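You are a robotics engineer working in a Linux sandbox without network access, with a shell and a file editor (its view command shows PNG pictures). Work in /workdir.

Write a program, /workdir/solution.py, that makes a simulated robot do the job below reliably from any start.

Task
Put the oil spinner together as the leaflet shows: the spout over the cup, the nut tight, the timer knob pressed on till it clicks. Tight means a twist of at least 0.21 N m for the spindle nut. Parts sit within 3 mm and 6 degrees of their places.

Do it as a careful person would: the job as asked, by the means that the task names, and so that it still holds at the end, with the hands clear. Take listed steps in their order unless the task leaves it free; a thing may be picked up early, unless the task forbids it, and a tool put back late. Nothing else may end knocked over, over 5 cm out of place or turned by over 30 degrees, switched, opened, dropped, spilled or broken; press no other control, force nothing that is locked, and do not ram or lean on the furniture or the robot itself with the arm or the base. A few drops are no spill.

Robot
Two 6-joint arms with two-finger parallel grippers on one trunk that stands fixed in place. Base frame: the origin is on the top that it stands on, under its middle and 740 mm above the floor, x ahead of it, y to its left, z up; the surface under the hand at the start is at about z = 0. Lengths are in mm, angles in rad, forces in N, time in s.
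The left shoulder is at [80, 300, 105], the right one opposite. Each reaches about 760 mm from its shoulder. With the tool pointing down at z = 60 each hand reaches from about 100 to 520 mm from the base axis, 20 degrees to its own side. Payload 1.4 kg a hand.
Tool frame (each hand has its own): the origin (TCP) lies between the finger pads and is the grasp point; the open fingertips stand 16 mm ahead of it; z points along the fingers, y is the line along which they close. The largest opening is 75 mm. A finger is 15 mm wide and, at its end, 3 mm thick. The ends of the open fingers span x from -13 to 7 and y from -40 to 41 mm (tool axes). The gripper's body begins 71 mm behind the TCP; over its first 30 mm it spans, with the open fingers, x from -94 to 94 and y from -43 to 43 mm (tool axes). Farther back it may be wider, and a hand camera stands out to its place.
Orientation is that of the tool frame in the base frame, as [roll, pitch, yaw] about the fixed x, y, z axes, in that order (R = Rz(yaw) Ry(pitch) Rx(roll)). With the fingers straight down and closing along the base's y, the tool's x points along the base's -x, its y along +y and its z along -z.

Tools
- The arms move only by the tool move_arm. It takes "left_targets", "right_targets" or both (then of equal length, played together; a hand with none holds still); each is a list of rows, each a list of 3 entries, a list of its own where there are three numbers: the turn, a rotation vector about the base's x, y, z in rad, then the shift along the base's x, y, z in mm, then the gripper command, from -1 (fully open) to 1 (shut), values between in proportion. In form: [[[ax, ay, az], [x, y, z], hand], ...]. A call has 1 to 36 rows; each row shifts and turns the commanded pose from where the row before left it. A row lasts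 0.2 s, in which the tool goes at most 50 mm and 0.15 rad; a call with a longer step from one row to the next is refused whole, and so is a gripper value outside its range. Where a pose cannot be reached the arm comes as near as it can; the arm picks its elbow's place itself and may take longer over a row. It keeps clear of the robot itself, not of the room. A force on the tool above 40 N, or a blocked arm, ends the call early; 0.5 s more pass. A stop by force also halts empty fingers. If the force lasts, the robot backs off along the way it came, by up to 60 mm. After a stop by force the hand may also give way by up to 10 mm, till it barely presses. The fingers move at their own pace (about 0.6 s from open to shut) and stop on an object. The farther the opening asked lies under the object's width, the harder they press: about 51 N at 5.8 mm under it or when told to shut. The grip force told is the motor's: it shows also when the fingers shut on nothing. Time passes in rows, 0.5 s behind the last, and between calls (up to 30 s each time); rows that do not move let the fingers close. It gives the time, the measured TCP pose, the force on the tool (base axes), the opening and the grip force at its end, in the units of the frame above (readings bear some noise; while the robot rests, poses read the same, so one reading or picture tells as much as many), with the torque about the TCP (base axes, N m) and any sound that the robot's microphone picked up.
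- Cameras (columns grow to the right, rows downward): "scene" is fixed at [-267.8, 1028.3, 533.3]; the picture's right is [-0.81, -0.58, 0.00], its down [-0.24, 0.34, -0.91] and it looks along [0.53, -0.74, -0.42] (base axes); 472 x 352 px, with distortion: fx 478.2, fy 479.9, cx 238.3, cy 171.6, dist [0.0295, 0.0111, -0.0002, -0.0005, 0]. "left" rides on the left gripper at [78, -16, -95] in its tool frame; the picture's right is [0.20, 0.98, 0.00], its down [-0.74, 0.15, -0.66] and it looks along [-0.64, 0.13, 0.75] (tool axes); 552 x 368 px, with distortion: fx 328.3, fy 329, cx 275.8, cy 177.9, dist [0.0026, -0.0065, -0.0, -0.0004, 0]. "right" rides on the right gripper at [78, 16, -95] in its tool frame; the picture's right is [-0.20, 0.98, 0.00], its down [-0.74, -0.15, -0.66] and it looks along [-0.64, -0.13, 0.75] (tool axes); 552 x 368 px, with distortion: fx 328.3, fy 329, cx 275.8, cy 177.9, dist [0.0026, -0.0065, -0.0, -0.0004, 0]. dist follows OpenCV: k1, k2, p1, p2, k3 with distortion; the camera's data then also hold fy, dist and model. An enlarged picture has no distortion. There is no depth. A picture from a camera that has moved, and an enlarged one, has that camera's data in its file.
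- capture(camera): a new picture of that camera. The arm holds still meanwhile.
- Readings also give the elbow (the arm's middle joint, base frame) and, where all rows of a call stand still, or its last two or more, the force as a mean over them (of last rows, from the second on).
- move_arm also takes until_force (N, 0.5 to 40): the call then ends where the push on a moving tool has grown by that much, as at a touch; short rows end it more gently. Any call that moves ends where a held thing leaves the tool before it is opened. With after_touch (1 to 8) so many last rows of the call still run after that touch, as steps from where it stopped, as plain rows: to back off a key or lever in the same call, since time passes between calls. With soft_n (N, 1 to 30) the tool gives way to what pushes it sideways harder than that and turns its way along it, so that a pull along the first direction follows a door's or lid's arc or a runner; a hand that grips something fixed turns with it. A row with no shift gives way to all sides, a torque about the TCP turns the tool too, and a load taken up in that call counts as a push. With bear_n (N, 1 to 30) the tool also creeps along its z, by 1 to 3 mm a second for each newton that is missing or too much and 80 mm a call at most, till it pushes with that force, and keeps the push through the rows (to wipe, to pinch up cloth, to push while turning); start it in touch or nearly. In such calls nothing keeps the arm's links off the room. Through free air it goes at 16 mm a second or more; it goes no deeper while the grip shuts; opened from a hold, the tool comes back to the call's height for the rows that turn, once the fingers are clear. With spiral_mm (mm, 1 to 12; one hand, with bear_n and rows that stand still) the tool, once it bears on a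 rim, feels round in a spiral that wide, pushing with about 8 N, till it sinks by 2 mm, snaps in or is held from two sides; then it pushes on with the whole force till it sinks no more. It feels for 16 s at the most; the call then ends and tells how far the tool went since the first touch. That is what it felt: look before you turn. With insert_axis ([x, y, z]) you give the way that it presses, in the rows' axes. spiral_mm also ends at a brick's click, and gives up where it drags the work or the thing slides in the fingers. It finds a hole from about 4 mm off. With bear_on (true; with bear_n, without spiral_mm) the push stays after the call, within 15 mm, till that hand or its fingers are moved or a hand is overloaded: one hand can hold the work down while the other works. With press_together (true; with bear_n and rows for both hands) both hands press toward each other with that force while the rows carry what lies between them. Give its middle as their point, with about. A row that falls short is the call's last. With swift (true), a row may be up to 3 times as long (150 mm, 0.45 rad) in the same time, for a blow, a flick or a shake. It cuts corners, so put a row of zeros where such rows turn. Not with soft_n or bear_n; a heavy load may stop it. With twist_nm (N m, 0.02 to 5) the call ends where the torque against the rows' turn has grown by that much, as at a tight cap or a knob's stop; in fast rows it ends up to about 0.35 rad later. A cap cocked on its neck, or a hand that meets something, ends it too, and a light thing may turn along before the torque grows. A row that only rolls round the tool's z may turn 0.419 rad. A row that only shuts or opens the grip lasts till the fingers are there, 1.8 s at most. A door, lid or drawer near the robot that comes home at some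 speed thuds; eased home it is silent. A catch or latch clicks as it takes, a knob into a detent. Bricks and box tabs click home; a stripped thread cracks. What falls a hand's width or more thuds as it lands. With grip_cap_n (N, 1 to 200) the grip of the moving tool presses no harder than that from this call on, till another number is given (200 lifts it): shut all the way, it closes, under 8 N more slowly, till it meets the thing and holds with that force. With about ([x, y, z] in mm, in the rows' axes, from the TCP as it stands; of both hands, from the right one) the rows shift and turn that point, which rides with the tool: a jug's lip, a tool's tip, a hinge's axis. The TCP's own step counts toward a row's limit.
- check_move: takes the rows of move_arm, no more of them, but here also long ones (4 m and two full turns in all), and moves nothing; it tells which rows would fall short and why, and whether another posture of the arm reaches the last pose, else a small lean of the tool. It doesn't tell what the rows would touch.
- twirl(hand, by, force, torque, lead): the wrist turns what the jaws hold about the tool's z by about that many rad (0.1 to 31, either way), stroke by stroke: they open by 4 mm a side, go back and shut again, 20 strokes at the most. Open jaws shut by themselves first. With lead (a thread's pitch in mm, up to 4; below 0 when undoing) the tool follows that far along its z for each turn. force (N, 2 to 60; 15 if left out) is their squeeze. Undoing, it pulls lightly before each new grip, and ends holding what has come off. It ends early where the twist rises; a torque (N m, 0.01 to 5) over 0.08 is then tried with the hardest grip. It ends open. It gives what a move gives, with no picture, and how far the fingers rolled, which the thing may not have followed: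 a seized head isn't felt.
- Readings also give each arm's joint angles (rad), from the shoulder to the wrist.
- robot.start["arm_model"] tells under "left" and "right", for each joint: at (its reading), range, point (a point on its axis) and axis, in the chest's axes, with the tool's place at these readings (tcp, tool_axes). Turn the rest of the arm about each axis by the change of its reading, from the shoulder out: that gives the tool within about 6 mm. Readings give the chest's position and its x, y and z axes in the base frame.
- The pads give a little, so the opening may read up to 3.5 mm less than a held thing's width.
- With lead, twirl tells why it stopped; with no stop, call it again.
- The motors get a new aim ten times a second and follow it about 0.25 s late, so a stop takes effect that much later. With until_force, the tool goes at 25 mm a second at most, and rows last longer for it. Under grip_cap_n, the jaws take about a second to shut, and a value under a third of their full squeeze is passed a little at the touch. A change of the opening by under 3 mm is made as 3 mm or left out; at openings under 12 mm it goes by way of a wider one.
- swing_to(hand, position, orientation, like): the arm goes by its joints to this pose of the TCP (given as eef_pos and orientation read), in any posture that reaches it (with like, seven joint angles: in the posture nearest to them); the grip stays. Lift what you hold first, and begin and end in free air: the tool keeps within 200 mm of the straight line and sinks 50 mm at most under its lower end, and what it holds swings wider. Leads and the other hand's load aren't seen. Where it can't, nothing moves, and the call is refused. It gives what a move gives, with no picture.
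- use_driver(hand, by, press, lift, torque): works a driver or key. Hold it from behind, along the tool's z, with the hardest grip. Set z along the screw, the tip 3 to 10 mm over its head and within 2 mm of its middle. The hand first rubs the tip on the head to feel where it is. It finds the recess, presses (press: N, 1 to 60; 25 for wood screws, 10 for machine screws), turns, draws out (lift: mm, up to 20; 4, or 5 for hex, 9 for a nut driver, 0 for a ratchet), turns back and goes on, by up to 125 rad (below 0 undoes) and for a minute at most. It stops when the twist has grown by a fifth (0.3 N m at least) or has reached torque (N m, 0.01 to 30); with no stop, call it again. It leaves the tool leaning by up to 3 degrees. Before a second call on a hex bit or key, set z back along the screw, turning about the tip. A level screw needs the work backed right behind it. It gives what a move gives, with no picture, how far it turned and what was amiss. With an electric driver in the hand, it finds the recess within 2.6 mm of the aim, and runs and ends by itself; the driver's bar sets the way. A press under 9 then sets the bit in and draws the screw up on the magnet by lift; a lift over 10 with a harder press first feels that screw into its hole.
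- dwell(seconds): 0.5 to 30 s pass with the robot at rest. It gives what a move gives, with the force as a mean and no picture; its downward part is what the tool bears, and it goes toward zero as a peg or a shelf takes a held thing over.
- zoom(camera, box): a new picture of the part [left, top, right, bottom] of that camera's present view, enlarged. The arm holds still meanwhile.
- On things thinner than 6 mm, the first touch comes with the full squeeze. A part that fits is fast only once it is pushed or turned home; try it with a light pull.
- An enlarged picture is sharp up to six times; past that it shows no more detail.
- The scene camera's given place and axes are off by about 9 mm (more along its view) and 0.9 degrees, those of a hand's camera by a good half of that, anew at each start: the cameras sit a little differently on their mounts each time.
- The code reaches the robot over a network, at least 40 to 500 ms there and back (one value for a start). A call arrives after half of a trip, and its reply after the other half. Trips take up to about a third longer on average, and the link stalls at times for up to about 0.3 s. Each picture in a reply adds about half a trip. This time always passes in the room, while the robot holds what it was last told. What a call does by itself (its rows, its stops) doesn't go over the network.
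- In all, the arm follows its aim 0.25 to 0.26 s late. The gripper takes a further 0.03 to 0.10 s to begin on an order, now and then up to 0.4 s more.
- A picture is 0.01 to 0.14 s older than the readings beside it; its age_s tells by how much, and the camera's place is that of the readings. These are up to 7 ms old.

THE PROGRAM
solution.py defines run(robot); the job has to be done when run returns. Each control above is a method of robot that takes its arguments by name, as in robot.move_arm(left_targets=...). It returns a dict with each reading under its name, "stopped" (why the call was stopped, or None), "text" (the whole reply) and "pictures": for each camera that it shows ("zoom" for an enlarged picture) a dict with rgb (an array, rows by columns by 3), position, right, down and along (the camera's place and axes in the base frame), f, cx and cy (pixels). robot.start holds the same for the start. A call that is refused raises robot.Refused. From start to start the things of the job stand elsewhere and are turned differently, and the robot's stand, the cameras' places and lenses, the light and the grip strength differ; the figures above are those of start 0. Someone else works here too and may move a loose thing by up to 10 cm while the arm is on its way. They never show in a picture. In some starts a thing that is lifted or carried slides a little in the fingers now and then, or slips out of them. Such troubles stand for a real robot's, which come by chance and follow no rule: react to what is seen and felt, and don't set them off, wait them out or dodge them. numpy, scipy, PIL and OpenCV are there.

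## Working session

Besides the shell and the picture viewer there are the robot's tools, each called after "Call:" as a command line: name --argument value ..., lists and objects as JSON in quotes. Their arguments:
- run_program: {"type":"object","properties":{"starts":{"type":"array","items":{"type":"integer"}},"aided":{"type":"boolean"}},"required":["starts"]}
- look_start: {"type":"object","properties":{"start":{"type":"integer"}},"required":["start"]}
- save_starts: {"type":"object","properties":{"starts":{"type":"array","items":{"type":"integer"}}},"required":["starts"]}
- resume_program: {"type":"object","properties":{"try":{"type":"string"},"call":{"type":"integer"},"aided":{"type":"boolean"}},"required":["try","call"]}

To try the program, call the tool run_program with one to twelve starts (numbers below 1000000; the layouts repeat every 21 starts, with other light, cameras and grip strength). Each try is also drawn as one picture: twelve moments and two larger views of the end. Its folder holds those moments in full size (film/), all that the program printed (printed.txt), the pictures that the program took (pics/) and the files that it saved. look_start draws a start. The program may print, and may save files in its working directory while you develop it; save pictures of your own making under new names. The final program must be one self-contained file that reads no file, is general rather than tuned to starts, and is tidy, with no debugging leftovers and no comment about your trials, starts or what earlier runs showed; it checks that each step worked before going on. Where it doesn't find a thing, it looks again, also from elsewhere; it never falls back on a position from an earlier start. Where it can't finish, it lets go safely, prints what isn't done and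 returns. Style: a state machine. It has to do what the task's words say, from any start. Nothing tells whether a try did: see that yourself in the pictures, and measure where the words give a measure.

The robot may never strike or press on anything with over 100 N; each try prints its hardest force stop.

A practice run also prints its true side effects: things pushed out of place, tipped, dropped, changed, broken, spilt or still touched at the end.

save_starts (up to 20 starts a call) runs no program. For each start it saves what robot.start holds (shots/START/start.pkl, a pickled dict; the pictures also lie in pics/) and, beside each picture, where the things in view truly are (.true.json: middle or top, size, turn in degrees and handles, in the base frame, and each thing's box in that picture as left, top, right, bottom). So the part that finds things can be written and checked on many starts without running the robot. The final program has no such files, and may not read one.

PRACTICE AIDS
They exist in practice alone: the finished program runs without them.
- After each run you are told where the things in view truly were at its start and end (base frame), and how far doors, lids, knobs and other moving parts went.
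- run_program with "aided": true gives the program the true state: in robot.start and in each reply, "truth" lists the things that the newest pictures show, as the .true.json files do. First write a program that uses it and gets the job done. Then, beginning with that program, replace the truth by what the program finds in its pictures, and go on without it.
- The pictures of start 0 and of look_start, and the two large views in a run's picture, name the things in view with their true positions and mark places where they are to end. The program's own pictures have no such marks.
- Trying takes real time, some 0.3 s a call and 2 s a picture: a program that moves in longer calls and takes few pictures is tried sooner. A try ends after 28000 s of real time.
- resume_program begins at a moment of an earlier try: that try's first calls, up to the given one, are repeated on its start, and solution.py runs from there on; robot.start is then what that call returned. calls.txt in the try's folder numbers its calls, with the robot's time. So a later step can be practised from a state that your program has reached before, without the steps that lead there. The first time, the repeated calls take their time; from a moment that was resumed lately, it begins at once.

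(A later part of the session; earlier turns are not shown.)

```bash
cd /workdir; cat dev/c_world.py dev/e_plan.py
```

```text
# ---------------------------------------------------------------- what is known of the world

ARM_DOUBT = np.concatenate([np.array([0.6, 0.8, 0.8, 3.0, 1.6, 2.4]) * DEG, np.array([0, 0.1, 0.15, 0.3, 0.4, 0.4]) * DEG,
                            np.array([0.12, 0.15, 0.15, 0.25, 0.25, 0.25]) * DEG, spread([3, 3, 6], 0.5),
                            spread(2.5, [0.4, 0.8, 0.1])])
OFFSETS, FLEX, WANDER, MOUNT, STAND = (slice(k, k + 6) for k in range(0, 30, 6))
LEAFLET_X = 535.0


class World:
    """A Kalman filter over both arms' errors and the poses of the parts.

    An arm's true joints are its readings plus fixed offsets, flex under gravity and a
    slowly wandering rest; the arm as a whole also stands a little off. A part's pose is
    kept relative to what carries it: the table (None), the spinner's base or a hand.
    """

    def __init__(self, mounts, joints):
        self.mounts, self.joints, self.first_joints = mounts, dict(joints), joints
        self.slots = {hand: slice(30 * i, 30 * i + 30) for i, hand in enumerate(HANDS)}
        self.slots.update({name: slice(60 + 6 * i, 66 + 6 * i) for i, name in enumerate(SHAPES)})
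        self.state = np.zeros(60 + 6 * len(SHAPES))
        self.covariance = np.diag(np.concatenate([ARM_DOUBT, ARM_DOUBT, np.zeros(6 * len(SHAPES))]) ** 2)
        self.poses, self.carrier = {}, {}
        self.gap = dict.fromkeys(HANDS, FULL_GAP)
        self.evidence = dict.fromkeys(SHAPES, 0.0)

    def sure(self, name):
        return self.evidence[name] >= 1

    @property
    def unexplored(self):
        """The height up to which there may be things that have not been located."""
        tops = [SHAPES[name].skin[:, 2].max() for name in SHAPES if not self.sure(name) and not self.carrier.get(name)]
        return max(tops + [41.0]) + 14

    def held(self, hand):
        return next((name for name in self.poses if self.carrier[name] == hand), None)

    def load(self, hand):
        name = self.held(hand)
        if name is None:
            return 0.0, np.zeros(3)
        return SHAPES[name].mass, apply(self.poses[name], [UP * SHAPES[name].height / 3])[0]

    def joint_errors(self, hand, q, state=None):
        arm = (self.state if state is None else state)[..., self.slots[hand]]
        return arm[..., OFFSETS] + arm[..., FLEX] * gravity_torques(hand, q, self.load(hand)) + arm[..., WANDER]

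    def stand(self, hand, state=None):
        """How the whole arm is displaced. In its first posture the TCP is about where it reads."""
        arm, first = (self.state if state is None else state)[..., self.slots[hand]], self.first_joints[hand]
        offset = forward(hand, first + arm[..., OFFSETS])[..., :3, 3]
        return frame(forward(hand, first)[:3, 3]) @ from_twist(arm[..., STAND]) @ frame(-offset)

    def forward(self, hand, q, state=None):
        """The tool's true pose at some joint readings."""
        return self.stand(hand, state) @ forward(hand, q + self.joint_errors(hand, q, state))

    def solve(self, hand, pose):
        """The joint readings at which the tool truly has some pose(s)."""
        q = solve(hand, inverse(self.stand(hand)) @ pose)
        return q - self.joint_errors(hand, q - self.state[self.slots[hand]][OFFSETS])

    def tool(self, hand, state=None):
        return self.forward(hand, self.joints[hand], state)

    def links(self, hand):
        centres, radii = link_spheres(hand, self.joints[hand] + self.joint_errors(hand, self.joints[hand]))
        return apply(self.stand(hand), centres), radii

    def mount(self, hand, state=None):
        return self.mounts[hand] @ from_twist((self.state if state is None else state)[..., self.slots[hand]][..., MOUNT])

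    def camera(self, hand, state=None):
        return self.tool(hand, state) @ self.mount(hand, state)

    def pose(self, name, state=None):
        if name in HANDS:
            return self.tool(name, state)
        pose = self.poses[name] if state is None else self.poses[name] @ from_twist(state[..., self.slots[name]])
        return pose if self.carrier[name] is None else self.pose(self.carrier[name], state) @ pose

    def position(self, name):
        return self.pose(name)[:3, 3]

    def read(self, hand, joints, gap):
        """Takes new readings; the farther the arm went, the less its wandering error stays the same."""
        travel = np.linalg.norm(joints - self.joints[hand])
        kept = np.exp(-travel / 1.0 - (0.01 if travel > 0.004 else 0))
        index = np.arange(len(self.state))[self.slots[hand]][WANDER]
        self.state[index] *= kept
        self.covariance[index] *= kept
        self.covariance[:, index] *= kept
        self.covariance[index, index] += (1 - kept ** 2) * ARM_DOUBT[WANDER] ** 2
        self.joints[hand], self.gap[hand] = joints, gap

    def put(self, name, pose, doubt, carrier=None):
        """Starts a part's estimate afresh from a pose in the base frame."""
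        slot = self.slots[name]
        self.poses[name] = pose if carrier is None else inverse(self.pose(carrier)) @ pose
        self.carrier[name] = carrier
        self.covariance[slot], self.covariance[:, slot] = 0, 0
        self.covariance[slot, slot] = np.diag(doubt ** 2)

    def hand_over(self, name, carrier):
        """Gives a part another carrier, keeping what is known of its pose."""
        states = self.state + 1e-5 * np.vstack([np.zeros(len(self.state)), np.eye(len(self.state))])
        poses = self.pose(name, states)
        if carrier:
            poses = inverse(self.pose(carrier, states)) @ poses
        change = np.eye(len(self.state))
        change[self.slots[name]] = to_twist(inverse(poses[0]) @ poses[1:]).T / 1e-5
        self.covariance = change @ self.covariance @ change.T
        self.poses[name], self.carrier[name] = poses[0], carrier

    def loosen(self, name, covariance):
        self.covariance[self.slots[name], self.slots[name]] += covariance

    def spin(self, name, angle, doubt):
        """Turns a part about its own axis, with some new doubt of that turn."""
        change = np.eye(len(self.state))
        change[self.slots[name], self.slots[name]] = np.kron(np.eye(2), turn(2, -angle))
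        self.covariance = change @ self.covariance @ change.T
        self.poses[name] = self.poses[name] @ frame(rot=turn(2, angle))
        self.loosen(name, np.diag([0, 0, 0, 0, 0, doubt ** 2]))

    def about_pads(self, name, doubt):
        """The covariance that a held part's pose gets from sliding and turning between the pads (tool axes)."""
        back = inverse(self.poses[name])
        lever = np.kron(np.eye(2), back[:3, :3])
        lever[:3, 3:] = np.cross(apply(back, [PAD])[0], back[:3, :3].T).T
        return lever @ np.diag(doubt ** 2) @ lever.T

    def snapshot(self):
        return self.state.copy(), self.covariance.copy(), dict(self.poses), dict(self.carrier)

    def restore(self, snapshot):
        self.state, self.covariance, self.poses, self.carrier = (item.copy() for item in snapshot)

    def linearise(self, viewer, name, state):
        """A thing's pose in a hand's camera or in a part's frame, and how its twist changes with the state."""
        step = 1e-5
        states = state + step * np.vstack([np.zeros(len(state)), np.eye(len(state))])
        poses = inverse((self.camera if viewer in HANDS else self.pose)(viewer, states)) @ self.pose(name, states)
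        return poses[0], to_twist(inverse(poses[0]) @ poses[1:]).T / step

    def expect(self, viewer, name):
        pose, jacobian = self.linearise(viewer, name, self.state)
        return pose, jacobian @ self.covariance @ jacobian.T + np.diag(spread(0.1, 0.03) ** 2)

    def update(self, hand, name, fit):
        change = np.zeros(len(self.state))
        for _ in range(3):
            pose, jacobian = self.linearise(hand, name, self.state + change)
            twist = to_twist(inverse(fit.pose) @ pose) - jacobian @ change
            cross = self.covariance @ jacobian.T
            gain = cross @ np.linalg.inv(np.eye(6) + fit.information @ jacobian @ cross)
            change = gain @ (fit.vector - fit.information @ twist)
        self.state += change
        self.covariance -= gain @ fit.information @ cross.T
        self.covariance = (self.covariance + self.covariance.T) / 2
        for part in self.poses:
            self.poses[part] = self.poses[part] @ from_twist(self.state[self.slots[part]])
        self.state[60:] = 0

    def hidden(self, eye, points, ignore=(), hands=HANDS):
        """Which points (base frame) the parts and the arms hide from an eye."""
        result = np.zeros(np.broadcast_shapes(eye.shape, points.shape)[:-1], bool)
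        for name in self.poses:
            if name not in ignore:
                back = inverse(self.pose(name))
                result |= behind_solids(apply(back, eye), apply(back, points), SHAPES[name].opaque)
        for hand in hands:
            back = inverse(self.tool(hand))
            result |= behind_gripper(apply(back, eye), apply(back, points), self.gap[hand], 1.5)
            centres, radii = self.links(hand)
            result |= behind_spheres(eye, points, centres[4:], 0.7 * radii[4:])
        return result

    def clearance(self, hand, q, gap=None, held=None, ignore=(), floor=BOARD, finger_floor=None):
        """The least distance from the arm, at each row of joint angles, to anything around it.

        held is a (name, pose in the tool) pair. floor is the height below which things may lie.
        An arm that is to be ignored is taken to wait at its home.
        """
        q = q + self.joint_errors(hand, q)
        points, radii, tool_count = arm_spheres(hand, q, self.gap[hand] if gap is None else gap, self.mounts[hand])
        if held:
            skin = apply(forward(hand, q) @ held[1], SHAPES[held[0]].skin).astype(np.float32)
            points = np.concatenate([skin, points], 1)
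            radii = np.concatenate([np.zeros(skin.shape[1], np.float32), radii])
            tool_count += skin.shape[1]
        shoulder, elbow = chain(hand, q)[1][:2]
        upper = np.stack([shoulder + share * (elbow - shoulder) for share in (0, 0.25, 0.5)], 1)
        own = np.linalg.norm(points[:, :tool_count:2, None] - upper[:, None], axis=-1).min(-1) - 54
        foot = solid_distance(points[:, :tool_count], radii[:tool_count], [(*root(hand)[:2], 98, -50, 60, 0)])
        points = apply(self.stand(hand), points)
        x, y, z = np.moveaxis(points, -1, 0)
        floor = np.where(radii > 0, floor, floor if finger_floor is None else finger_floor)
        spinner_y = self.position("base")[1] if "base" in self.poses else 0.0
        leaflet = np.maximum(np.maximum((LEAFLET_X + 0.58 * z - x) * 0.86, abs(y - spinner_y) - 250), z - 270)
        pole = np.hypot(x + np.maximum(z - 60, 0) * 0.15, y) - 55
        least = (np.minimum(np.minimum(z - floor, 730 - x), np.minimum(leaflet, pole)) - radii).min(1)
        for name in self.poses:
            if name not in ignore and self.carrier[name] != hand:
                local = apply(inverse(self.pose(name)).astype(np.float32), points)
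                least = np.minimum(least, solid_distance(local, radii, SHAPES[name].solids))
        other = link_spheres(OTHER[hand], home(OTHER[hand])) if OTHER[hand] in ignore else self.links(OTHER[hand])
        least = np.minimum(least, sphere_distance(points[:, ::2], radii[::2], *other) - 20)
        return np.minimum(np.minimum(least, foot), (own - radii[:tool_count:2]).min(1))


def solid_distance(points, radii, solids):
    least = np.full(len(points), 1e3)
    reach = max(np.hypot(x, y) + radius for x, y, radius, *_ in solids)
    near = (np.hypot(points[..., 0], points[..., 1]) < reach + radii + 40) & (points[..., 2] < SPINDLE_TOP + radii + 40)
    if near.any():
        rows, columns = np.nonzero(near)
        px, py, pz = points[near].T
        distance = np.full(len(rows), 1e3)
        for x, y, radius, low, high, wall in solids:
            out = np.hypot(px - x, py - y) - radius
            out = np.maximum(out, -out - wall) if wall else out
            over = np.maximum(low - pz, pz - high)
            gap = np.hypot(np.maximum(out, 0), np.maximum(over, 0)) + np.minimum(np.maximum(out, over), 0)
            distance = np.minimum(distance, gap)
        np.minimum.at(least, rows, distance - radii[columns])
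    return least


def sphere_distance(points, radii, centres, sizes):
    squares = (points ** 2).sum(-1)[..., None] - 2 * points @ centres.T + (centres ** 2).sum(-1)
    return ((np.sqrt(np.maximum(squares, 0)) - sizes).min(-1) - radii).min(-1)


def link_spheres(hand, q):
    """A few large spheres that cover a whole arm."""
    tool, (shoulder, elbow, wrist, middle) = chain(hand, q)
    gripper = apply(tool, [[0, -30, -8], [0, 30, -8], [-45, -25, -62], [-45, 25, -62], [-44, 0, -125],
                           [80, 0, -100], [30, 0, -110]])
    links = [shoulder - 70 * UP, middle] + [a + share * (b - a) for a, b in ((shoulder, elbow), (elbow, wrist))
                                            for share in (0.1, 0.4, 0.7, 1.0)]
    return np.vstack([gripper, links]), np.array([30, 30, 62, 62, 50, 34, 25, 60, 70] + [55] * 8)


def gripper_spheres(gap, mount):
    """Points with radii on the gripper and its camera, in the tool's frame."""
    camera = mount[:3, 3] - 6 * mount[:3, 2]
    stalk = [camera + share * (np.array([-18, 0, -118]) - camera) for share in np.linspace(0.15, 0.9, 7)]
    fingers = [(FINGER + [0, gap / 2, 0]) * [1, side, 1] for side in (1, -1)]
    motors = [[-44, 0, -108], [-44, 0, -135], [-44, 0, -166], [-85, 0, -103]]
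    points = np.vstack([camera, stalk, motors, *fingers, HOUSING])
    radii = np.zeros(len(points))
    radii[:12] = [14] + [7] * 7 + [32, 32, 36, 20]
    return points, radii


def arm_spheres(hand, q, gap, mount):
    """Points with radii on the gripper and the outer links, for rows of joint angles."""
    tool, (_, elbow, wrist, middle) = chain(hand, q)
    local, radii = gripper_spheres(gap, mount)
    outward = (turn(2, q[:, 0]) @ turn(1, q[:, 1:4].sum(-1) - PI))[..., 0]
    links = [middle + 55 * outward, middle + 80 * outward, (wrist + middle) / 2]
    links += [wrist + share * (elbow - wrist) for share in (0, 0.2, 0.4, 0.6, 0.8)]
    points = np.concatenate([apply(tool, local), np.stack(links, 1)], 1)
    return points.astype(np.float32), np.concatenate([radii, [38, 38, 40] + [48] * 5]).astype(np.float32), len(local)


# ---------------------------------------------------------------- planning

HEADINGS = np.arange(-180, 180, 6) * DEG
APPROACH = 42.0
LIFT = 40.0
ENOUGH = 7.0


@dataclass
class Plan:
    """A hand, its pose in the part's frame, and a resting place on the way (None: straight to the seat)."""
    hand: str
    grasp: np.ndarray
    rest: np.ndarray = None
    margin: float = 0.0


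def seat_of(name):
    """A part's final pose in the spinner's frame; the drum's spout points to the cup."""
    return frame(SHAPES[name].seat, turn(2, PI))


def open_gap(name, slack):
    return min(SHAPES[name].grip_width + slack + (8 if name == "drum" else 0), FULL_GAP)


def grasps_of(name):
    """Tool poses in a part's frame, and their leans. Along a row they differ only by the part's symmetry."""
    shape = SHAPES[name]
    if name == "drum":
        lean, side, place = (a.reshape(-1, 1) for a in np.meshgrid(np.arange(40, 76, 5) * DEG, (1, -1), HEADINGS))
        pads = np.stack([shape.radius * np.cos(place), shape.radius * np.sin(place), shape.grip_height + 0 * place], -1)
        return frame(pads, attitude(place + side * 86 * DEG, lean)) @ frame(-PAD), lean[:, 0]
    lean, heading = np.meshgrid(np.arange(-55, 76, 5) * DEG, HEADINGS, indexing="ij")
    return frame(shape.grip_height * UP, attitude(heading, lean)) @ frame(-PAD), lean[:, 0]


def longest_run(flags):
    """The start and length of the longest stretch of true flags on a ring."""
    runs = [(np.argmin(np.append(np.roll(flags, -first), False)), first) for first in range(len(flags))]
    return max(runs)[::-1]


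def roomiest(margins):
    """The index of a good margin on a ring that also has good neighbours."""
    return np.argmax(margins + gaussian_filter1d(margins.clip(0), 3, mode="wrap") * (margins > margins.max() - 3))


class Planner:
    """Chooses hands, grasps and resting places by the margin (mm) that they leave to obstacles and joint limits."""

    def __init__(self, world):
        self.world = world

    def margins(self, hand, name, ways, gap, ground):
        """The least margin over several arrays of tool poses."""
        joints = [self.world.solve(hand, tools) for tools in ways]
        margin = np.minimum(100 * np.min([joint_room(q) for q in joints], axis=0), 22.0)
        for q in joints:
            fine = margin > 2
            margin[~fine] = 0
            if fine.any():
                free = self.world.clearance(hand, q[fine], gap, None, [name, OTHER[hand]], BOARD, ground - 9)
                margin[fine] = np.minimum(margin[fine], free)
        return margin

    def at_rest(self, hand, name, pose, grasps, own=True):
        """Margins for taking a part from a place, or for setting it down there."""
        tools, gap = pose @ grasps, open_gap(name, 16)
        margin = self.margins(hand, name, [tools, tools @ frame(-APPROACH * UP), shifted(tools, LIFT * UP)], gap,
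                              min(pose[2, 3], BOARD))
        if not own:
            return margin
        points, radii = gripper_spheres(gap, self.world.mounts[hand])
        return np.minimum(margin, 3 * solid_distance(apply(grasps[:, 0], points), radii, SHAPES[name].solids)[:, None])

    def at_seat(self, hand, name, grasps):
        """Margins for lowering a part into its seat."""
        shape = SHAPES[name]
        tools = self.world.pose("base") @ seat_of(name) @ grasps
        rises = np.linspace(shape.fall, shape.hover + 8, 3)
        return self.margins(hand, name, [shifted(tools, rise * UP) for rise in rises], open_gap(name, 4), 6)

    def later(self, name, work):
        """Does some planning work in the world as it will be when a part's turn comes."""
        now = self.world.snapshot()
        for earlier in ORDER[:ORDER.index(name)]:
            self.world.put(earlier, self.world.pose("base") @ seat_of(earlier), np.zeros(6), "base")
        result = work()
        self.world.restore(now)
        return result

    def seating_poses(self, hand, name):
        """The turns about its own axis with which the held part can be seated, and their margins."""
        spins = frame(rot=turn(2, np.zeros(1) if name == "drum" else HEADINGS))
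        return seat_of(name) @ spins, self.at_seat(hand, name, spins @ inverse(self.world.poses[name]))

    def resting_poses(self, hand, name, rest):
        spins = frame(rot=turn(2, np.zeros(1) if name == "drum" else HEADINGS))
        return rest @ spins, self.at_rest(hand, name, rest, (spins @ inverse(self.world.poses[name]))[None], False)[0]

    def stroke(self):
        """The hand, lean and first and last heading of the longest clockwise sweep round the nut."""
        options, leans = [], np.arange(20, 66, 5) * DEG
        lean, heading = np.meshgrid(leans, HEADINGS, indexing="ij")
        seat = self.world.position("base") + (SHAPES["nut"].seat[2] + SHAPES["nut"].grip_height) * UP
        tools = frame(seat, attitude(heading, lean)) @ frame(-PAD)
        for hand in HANDS:
            margins = self.margins(hand, "nut", [tools, shifted(tools, 8 * UP)], open_gap("nut", 14), 6)
            for row, margin in zip(leans, margins):
                first, count = longest_run(margin > 6)
                span = min(count - 1, 26) * 6 * DEG
                middle = HEADINGS[first] + (count - 1) * 3 * DEG
                options.append((span - 0.5 * row, hand, row, middle + span / 2, middle - span / 2))
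        return max(options)[1:]

    def resting_places(self, name, lay):
        """Free poses where a part can be set down to be taken anew, the likelier ones first."""
        world, shape = self.world, SHAPES[name]
        places = block(np.arange(130, 480, 25), np.arange(-400, 440, 25), [BOARD / 2])
        poses = frame(places[np.argsort(np.hypot(places[:, 0] - 250, places[:, 1] - world.position("base")[1] / 2))])
        if name == "drum":
            places = lay[:3, 3] + block((0, -40), (0, -40, 40), [0])
            poses = frame(places[:, None], turn(2, np.arange(0, 360, 20) * DEG)).reshape(-1, 4, 4)
        skins = apply(poses, shape.skin)
        free = np.min([np.linalg.norm(skins[..., :2] - root(hand)[:2], axis=-1).min(1) - 90 for hand in HANDS], axis=0)
        for other in world.poses:
            if other != name:
                local = apply(inverse(world.pose(other)), skins)
                free = np.minimum(free, solid_distance(local, np.zeros(len(shape.skin)), SHAPES[other].solids))
        poses = poses[free > (12 if name == "drum" else 25)]
        return list(poses[:30] if name == "drum" else poses[:100:4])

    def ledges(self, name):
        """Raised places on the spinner from which the knob can be taken at a steep lean."""
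        if name != "knob":
            return []
        corners = [[132, 15, 60], [132, -15, 60], [0, 0, SHAPES["lid"].seat[2] + SHAPES["lid"].height]]
        return [self.world.pose("base") @ frame(place) for place in corners[:2 + (self.world.carrier.get("lid") == "base")]]

    def plan(self, name, rested=False, shunned=()):
        """The best way to bring a part nearer to its seat; None if there is none."""
        grasps, leans = grasps_of(name)
        pose = self.world.pose(name)
        liking = -abs(leans / DEG - SHAPES[name].lean) * 0.08
        taking = {hand: self.at_rest(hand, name, pose, grasps) for hand in HANDS}
        seating = self.later(name, lambda: {hand: self.at_seat(hand, name, grasps).max(1) for hand in HANDS})
        for hand, grasp in shunned:
            taking[hand][np.linalg.norm(grasps[..., :3, :3] - grasp[:3, :3], axis=(-1, -2)) < 0.5] -= 5

        def best(leaving, rest):
            options = []
            for hand in HANDS:
                margin = np.minimum(taking[hand].max(1), leaving[hand])
                row = np.argmax(margin + liking * (margin > ENOUGH) - 9 * (margin <= ENOUGH))
                options.append(Plan(hand, grasps[row, roomiest(taking[hand][row])], rest, margin[row]))
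            return max(options, key=lambda option: option.margin)

        choice = best(seating, None)
        if choice.margin > (3 if rested else ENOUGH):
            return choice
        for rest in self.ledges(name) + self.resting_places(name, pose):
            if name != "drum" and np.linalg.norm((rest - pose)[:3, 3]) < 15:
                continue
            onward = self.later(name, lambda: max(np.minimum(self.at_rest(hand, name, rest, grasps).max(1),
                                                             seating[hand]).max() for hand in HANDS))
            if onward > choice.margin + 1.5:
                option = best({hand: np.minimum(self.at_rest(hand, name, rest, grasps).max(1), 4 + onward)
                               for hand in HANDS}, rest)
                option.margin = min(option.margin, onward) - 1.5
                choice = max(choice, option, key=lambda plan: plan.margin)
            if choice.margin > min(11, max(row.max() for row in seating.values()) - 3):
                break
        return choice if choice.margin > 1.5 else None
```

```bash
cd /workdir; cat dev/d_motion.py
```

```text
# ---------------------------------------------------------------- moving

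STIFFNESS = np.array([80.0, 80.0, 80.0, 10.0, 10.0, 10.0])
FRICTION = np.array([4.5, 4.5, 4.5, 9.0, 8.5, 11.0]) / 1000
FRICTION_PER_TORQUE = np.array([0.0, 1.9, 1.85, 6.0, 15.0, 0.0]) / 1000
JOINT_SCATTER = 0.003
JOINT_CHOICES = np.arange(1, 64)[:, None] >> np.arange(6) & 1


class Trouble(Exception):
    """A step did not go as planned."""


def joint_reading(hand, reply):
    """The joint angles; the reading of the pose tells them more finely than their own."""
    raw, side = reply[hand + "_joint angles"], SIDE[hand]
    coarse = np.array([-side * raw[0], raw[1], raw[3], raw[4], side * (raw[5] - PI / 2), side * raw[6]])
    fine = solve(hand, tool_reading(hand, reply))
    return fine if abs(fine - coarse).max() < 0.01 else coarse


def tool_reading(hand, reply):
    return frame(reply[hand + "_eef_pos"], Rotation.from_euler("xyz", reply[hand + "_orientation"]).as_matrix())


def between(start, end, count):
    """Poses on the straight way from one pose to another."""
    shares = np.linspace(0, 1, count)[:, None]
    spin = Rotation.from_matrix(end[:3, :3] @ start[:3, :3].T).as_rotvec()
    return frame(start[:3, 3] + shares * (end[:3, 3] - start[:3, 3]),
                 Rotation.from_rotvec(shares * spin).as_matrix() @ start[:3, :3])


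def offset(poses, goal):
    """How far poses are from a goal: the shift of the origin and the turn, in the outer frame's axes."""
    spin = Rotation.from_matrix(poses[..., :3, :3] @ goal[:3, :3].T).as_rotvec()
    return np.concatenate([poses[..., :3, 3] - goal[:3, 3], spin], -1)


def steps_of(poses):
    return (Rotation.from_matrix(poses[1:, :3, :3] @ np.swapaxes(poses[:-1, :3, :3], 1, 2)).as_rotvec(),
            np.diff(poses[:, :3, 3], axis=0))


class Arm:
    """One arm. Its joints are soft and sticky, so each command leads the wanted angle by the friction."""

    def __init__(self, hand, robot, world, rng):
        self.hand, self.robot, self.world, self.rng = hand, robot, world, rng
        self.command = world.joints[hand].copy()
        self.bias, self.extra_friction, self.command_doubt = np.zeros((3, 6))
        self.sounds = ""
        self.grip, self.touching, self.leaning = -1.0, False, 0
        self.reply = robot.start
        self.home = home(hand)

    @property
    def joints(self):
        return self.world.joints[self.hand]

    @property
    def tool(self):
        return self.world.tool(self.hand)

    @property
    def gap(self):
        return self.world.gap[self.hand]

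    def solve(self, pose):
        return self.world.solve(self.hand, pose)

    def yielding(self, q):
        """How far a command must lead the joints to bear the load, and how much more it takes to move them."""
        bare, loaded = (gravity_torques(self.hand, q, load) for load in ((0, np.zeros(3)), self.world.load(self.hand)))
        return self.bias + (bare - loaded) / STIFFNESS, FRICTION + FRICTION_PER_TORQUE * abs(loaded) + self.extra_friction

    def slopes(self, measure):
        """Some measure of the tool's pose, and how it changes with each joint."""
        values = measure(self.world.forward(self.hand, self.joints + 1e-4 * np.vstack([np.zeros(6), np.eye(6)])))
        return values[0], (values[1:] - values[0]).T / 1e-4

    def send(self, commands, **options):
        """Plays joint commands."""
        commands = np.vstack([self.command, np.clip(commands, JOINT_LOW + 0.003, JOINT_HIGH - 0.003)])
        rows, aims = [], []
        for index, (spin, shift) in enumerate(zip(*steps_of(forward(self.hand, commands)))):
            parts = int(max(np.linalg.norm(spin) / 0.148, np.linalg.norm(shift) / 49)) + 1
            rows += [[(spin / parts).tolist(), (shift / parts).tolist(), self.grip]] * parts
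            aims += list(np.linspace(commands[index], commands[index + 1], parts + 1)[1:])
        before = self.joints
        for first in range(0, len(rows), 36):
            self.reply = self.robot.move_arm(**{self.hand + "_targets": rows[first:first + 36]}, **options)
            for hand in HANDS:
                self.world.read(hand, joint_reading(hand, self.reply), self.reply[hand + "_finger_gap"])
            text = self.reply["text"]
            self.sounds += " ".join(re.findall(r"heard: (.*)", text))
            self.command = aims[first:first + 36][-1]
            short = re.search(r"out of reach.*?row (\d+)", text)
            if self.reply["stopped"] or short:
                self.command = aims[first + int(short[1]) - 1] if short else self.joints + self.yielding(self.joints)[0]
                self.command_doubt[:] = 0.04 ** 2
                raise Trouble(f"the {self.hand} arm stopped: {self.reply['stopped'] or 'out of reach'}")
            leant = re.search(self.hand + r" [\w ]*leant on something, up to (\d+)", text)
            if leant and int(leant[1]) > self.leaning + 2:
                self.leaning = int(leant[1])
                raise Trouble(f"the {self.hand} arm met something")
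            self.leaning *= bool(leant)
        if not self.touching:
            self.learn(commands, self.joints - before)

    def learn(self, commands, moved):
        """Learns from the lag that a free move has left. After a stop, the robot's own aim is what is in doubt."""
        way = np.zeros(6)
        for step in np.diff(commands, axis=0):
            way = np.where(abs(step) > 0.001, np.sign(step), way)
        sag, friction = self.yielding(self.joints)
        lag = self.command - self.joints - sag
        slid = moved * way > JOINT_SCATTER
        news = np.where(slid, lag - friction * way, lag - np.clip(lag, -friction, friction))
        blame = self.command_doubt / (self.command_doubt + 0.006 ** 2)
        self.command = self.command - blame * news
        self.command_doubt *= 1 - blame * slid
        self.bias += 0.3 * (1 - blame) * news
        self.extra_friction += 0.06 * (1 - blame) * slid * way * news.clip(-0.01, 0.01)
        self.extra_friction = self.extra_friction.clip(-0.6 * FRICTION, 3 * FRICTION)

    def commands_for(self, path, pace):
        """Commands that take the joints along a path at up to pace mm a row, eased at both ends."""
        spins, shifts = steps_of(forward(self.hand, path))
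        cost = np.max([np.linalg.norm(spins, axis=1) * 310, np.linalg.norm(shifts, axis=1),
                       abs(np.diff(path, axis=0)).max(1) * 250], axis=0) / pace + 1e-6
        marks = np.concatenate([[0], np.cumsum(cost)])
        count = int(np.ceil(marks[-1])) + 2
        index = np.arange(count)
        speed = np.minimum(np.minimum(index + 1, count - index), 3.0)
        times = np.concatenate([[0], np.cumsum(speed)]) / speed.sum() * marks[-1]
        wanted = np.column_stack([np.interp(times, marks, path[:, k]) for k in range(6)])
        still = np.ptp(path, axis=0) < JOINT_SCATTER
        wanted[:, still] = path[0, still]
        sag, friction = self.yielding(wanted)
        leads = [np.clip((self.command - wanted[0] - sag[0]) / friction[0], -1, 1) * ~still]
        for step in np.diff(wanted, axis=0):
            leads.append(np.clip(leads[-1] + step / 0.001, -1, 1))
        commands = wanted + sag + friction * leads
        return np.vstack([commands[1:], commands[-1]])

    def follow(self, path, pace=40.0):
        self.send(self.commands_for(np.vstack([self.joints, path]), pace))

    def line(self, pose, pace=15.0):
        path = self.solve(between(self.tool, pose, 12))[1:]
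        if joint_room(path[2:]).min() < 0:
            raise Trouble(f"the {self.hand} arm cannot reach there")
        self.follow(path, pace)

    def settle(self, goal, tolerance, held=np.eye(4), tries=8):
        """Brings a frame that rides with the tool to a goal, within a tolerance (a twist) if it can.

        Every joint that moves comes to rest a little off, so the last corrections use as few as will do.
        """
        if np.linalg.norm(offset(self.tool @ held, goal) / np.maximum(spread(9, 5), tolerance)) > 1:
            self.line(goal @ inverse(held))
        for attempt in range(tries):
            miss, slopes = self.slopes(lambda tools: offset(tools @ held, goal) / tolerance)
            LOG("  settle", miss * tolerance * DG)
            if miss @ miss < 1 + attempt / 8:
                return
            slopes = slopes * JOINT_CHOICES[:, None]
            back = np.swapaxes(slopes, 1, 2)
            steps = -np.linalg.solve(back @ slopes + 40 * np.eye(6), back @ miss[:, None])
            left = ((miss + (slopes @ steps)[..., 0]) ** 2).sum(1) + JOINT_SCATTER ** 2 * (slopes ** 2).sum((1, 2))
            step = steps[np.argmin(left + 100 * (joint_room(self.joints + steps[..., 0]) < 0.004)), :, 0]
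            sag, friction = self.yielding(self.joints)
            self.send([self.joints + step + sag + friction * np.sign(step.round(4))] * 2)

    def push(self, joints, point, force):
        """Presses a point of the tool straight down with some force, from joint angles at which it just touches."""
        lead = -force / 1000 * self.slopes(lambda tools: apply(tools, [point])[:, 0])[1][2] / STIFFNESS
        sag, friction = self.yielding(joints)
        command = joints + sag + lead + np.clip(lead, -friction, friction)
        self.send([(self.command + command) / 2, command, command])

    def open(self, gap=FULL_GAP):
        grip = float(np.clip(1 - 2 * gap / FULL_GAP, -1, 1))
        if grip != self.grip:
            self.grip = grip
            self.send([self.command])

    def close(self, force):
        self.grip = 1.0
        for _ in range(3):
            gap = self.gap
            self.send([self.command] * 2, grip_cap_n=float(force))
            if self.reply[self.hand + "_gripper_force"] > 0.6 * min(force, 40) or abs(self.gap - gap) < 0.3:
                return

    def held(self):
        name = self.world.held(self.hand)
        return name and (name, self.world.poses[name])

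    def clear_path(self, start, end, margin, floor):
        """Whether the straight way between two joint poses keeps the margin; its ends may be tighter."""
        path = np.linspace(start, end, int(abs(end - start).max() / 0.045) + 3)
        held = self.held()
        if held:
            tilts = tilt_of(self.world.forward(self.hand, path) @ held[1])
            if tilts.max() > max((14 if held[0] == "drum" else 35) * DEG, tilt_of(self.tool @ held[1]) + 5 * DEG):
                return False
        if self.world.clearance(self.hand, path[len(path) // 4::max(len(path) // 4, 1)], held=held, floor=-50).min() < 0:
            return False
        clearance = self.world.clearance(self.hand, path, held=held, floor=floor)
        gone = abs(path - start).max(1), abs(path - end).max(1)
        wanted = np.minimum(margin, np.minimum(clearance[0] - 2.5 + 40 * gone[0], clearance[-1] - 2.5 + 40 * gone[1]))
        return bool((clearance >= wanted).all())

    def route(self, goal, floor, margin=18.0):
        """Joint poses that lead to a goal round the obstacles, or None."""
        start, held = self.joints, self.held()
        if self.clear_path(start, goal, margin, floor):
            return [start, goal]
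        count = 1500
        swing = self.rng.uniform(min(start[0], goal[0]) - 0.4, max(start[0], goal[0]) + 0.4, count)
        reach, heading = self.rng.uniform(150, 540, count), swing + self.rng.normal(0, 0.6, count)
        places = root(self.hand) + np.column_stack([reach * np.cos(swing), reach * np.sin(swing),
                                                    self.rng.uniform(20, 340, count)])
        if held:
            rot = inverse(held[1])[:3, :3]
            rot = turn(2, heading - np.arctan2(-rot[0, 1], rot[1, 1])) @ turn(1, -self.rng.normal(0, 0.1, count)) @ rot
        else:
            rot = attitude(heading, self.rng.uniform(0, 1.3, count))
        vias = self.solve(frame(places, rot))
        mixes = start + self.rng.random((count, 1)) * (goal - start) + self.rng.normal(0, 0.3, (count, 6))
        vias = np.vstack([vias, mixes])
        vias = vias[joint_room(vias) > 0.08]
        vias = vias[np.argsort(np.linalg.norm(vias - start, axis=1) + np.linalg.norm(vias - goal, axis=1))[:700]]
        vias = vias[self.world.clearance(self.hand, vias, held=held, floor=floor) > margin + 4]
        vias = np.vstack([vias[:25], vias[25::max(len(vias) // 50, 1)]])
        from_start, to_goal = [], []
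        for via in vias:
            first, second = self.clear_path(start, via, margin, floor), self.clear_path(via, goal, margin, floor)
            if first and second:
                return [start, via, goal]
            from_start += [via] * first
            to_goal += [via] * second
        pairs = sorted(((a, b) for a in from_start for b in to_goal), key=lambda pair: np.linalg.norm(pair[0] - pair[1]))
        return next(([start, a, b, goal] for a, b in pairs[:60] if self.clear_path(a, b, margin, floor)), None)

    def travel(self, goal):
        """Goes to joint angles through free air; tells whether it found a way."""
        route = self.route(goal, self.world.unexplored) or self.route(goal, self.world.unexplored, 8.0)
        if route:
            path = np.vstack([np.linspace(a, b, 12)[1:] for a, b in zip(route, route[1:])])
            self.follow(path, 28.0 if self.world.held(self.hand) else 42.0)
        return bool(route)

    def withdraw(self):
        """Backs away from what is near, by the freest of a few short ways."""
        for _ in range(4):
            start, tool = self.joints, self.tool
            if self.world.clearance(self.hand, start[None], held=self.held())[0] > 18:
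                return
            shifts = [30 * (up * UP - back * tool[:3, 2]) for up, back in ((1, 0), (0.6, 0.6), (0, 1), (-0.3, 1.2))]
            paths = [self.solve(between(tool, shifted(tool, shift), 7)) for shift in shifts]
            paths += [np.linspace(start, start + step, 7) for step in ([0, -0.09, 0, 0, 0, 0], [0, 0, -0.1, 0, 0, 0])]
            paths = [path for path in paths if joint_room(path[3:]).min() > 0.005]
            if not paths:
                return
            free = [self.world.clearance(self.hand, path[1:], held=self.held()) for path in paths]
            self.follow(paths[int(np.argmax([row.min() + 0.2 * min(row[-1], 20) for row in free]))][1:], 12)

    def go(self, poses):
        """Goes to the first of some poses that leaves room enough, else to the roomiest; tells whether it could."""
        joints = self.solve(np.array(poses))
        free = np.minimum(self.world.clearance(self.hand, joints, held=self.held()), 400 * joint_room(joints))
        best = free.clip(None, 20).argmax()
        return joint_room(joints[best]) > 0.01 and self.travel(joints[best])

    @property
    def parked(self):
        return abs(self.home - self.joints).max() < 0.1

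    def park(self):
        if not self.parked and not self.travel(self.home):
            self.withdraw()
            if not self.travel(self.home):
                raise Trouble(f"the {self.hand} arm finds no way back")

    def clear_away(self):
        self.open(min(self.gap + 20, FULL_GAP))
        self.withdraw()
        self.park()
```

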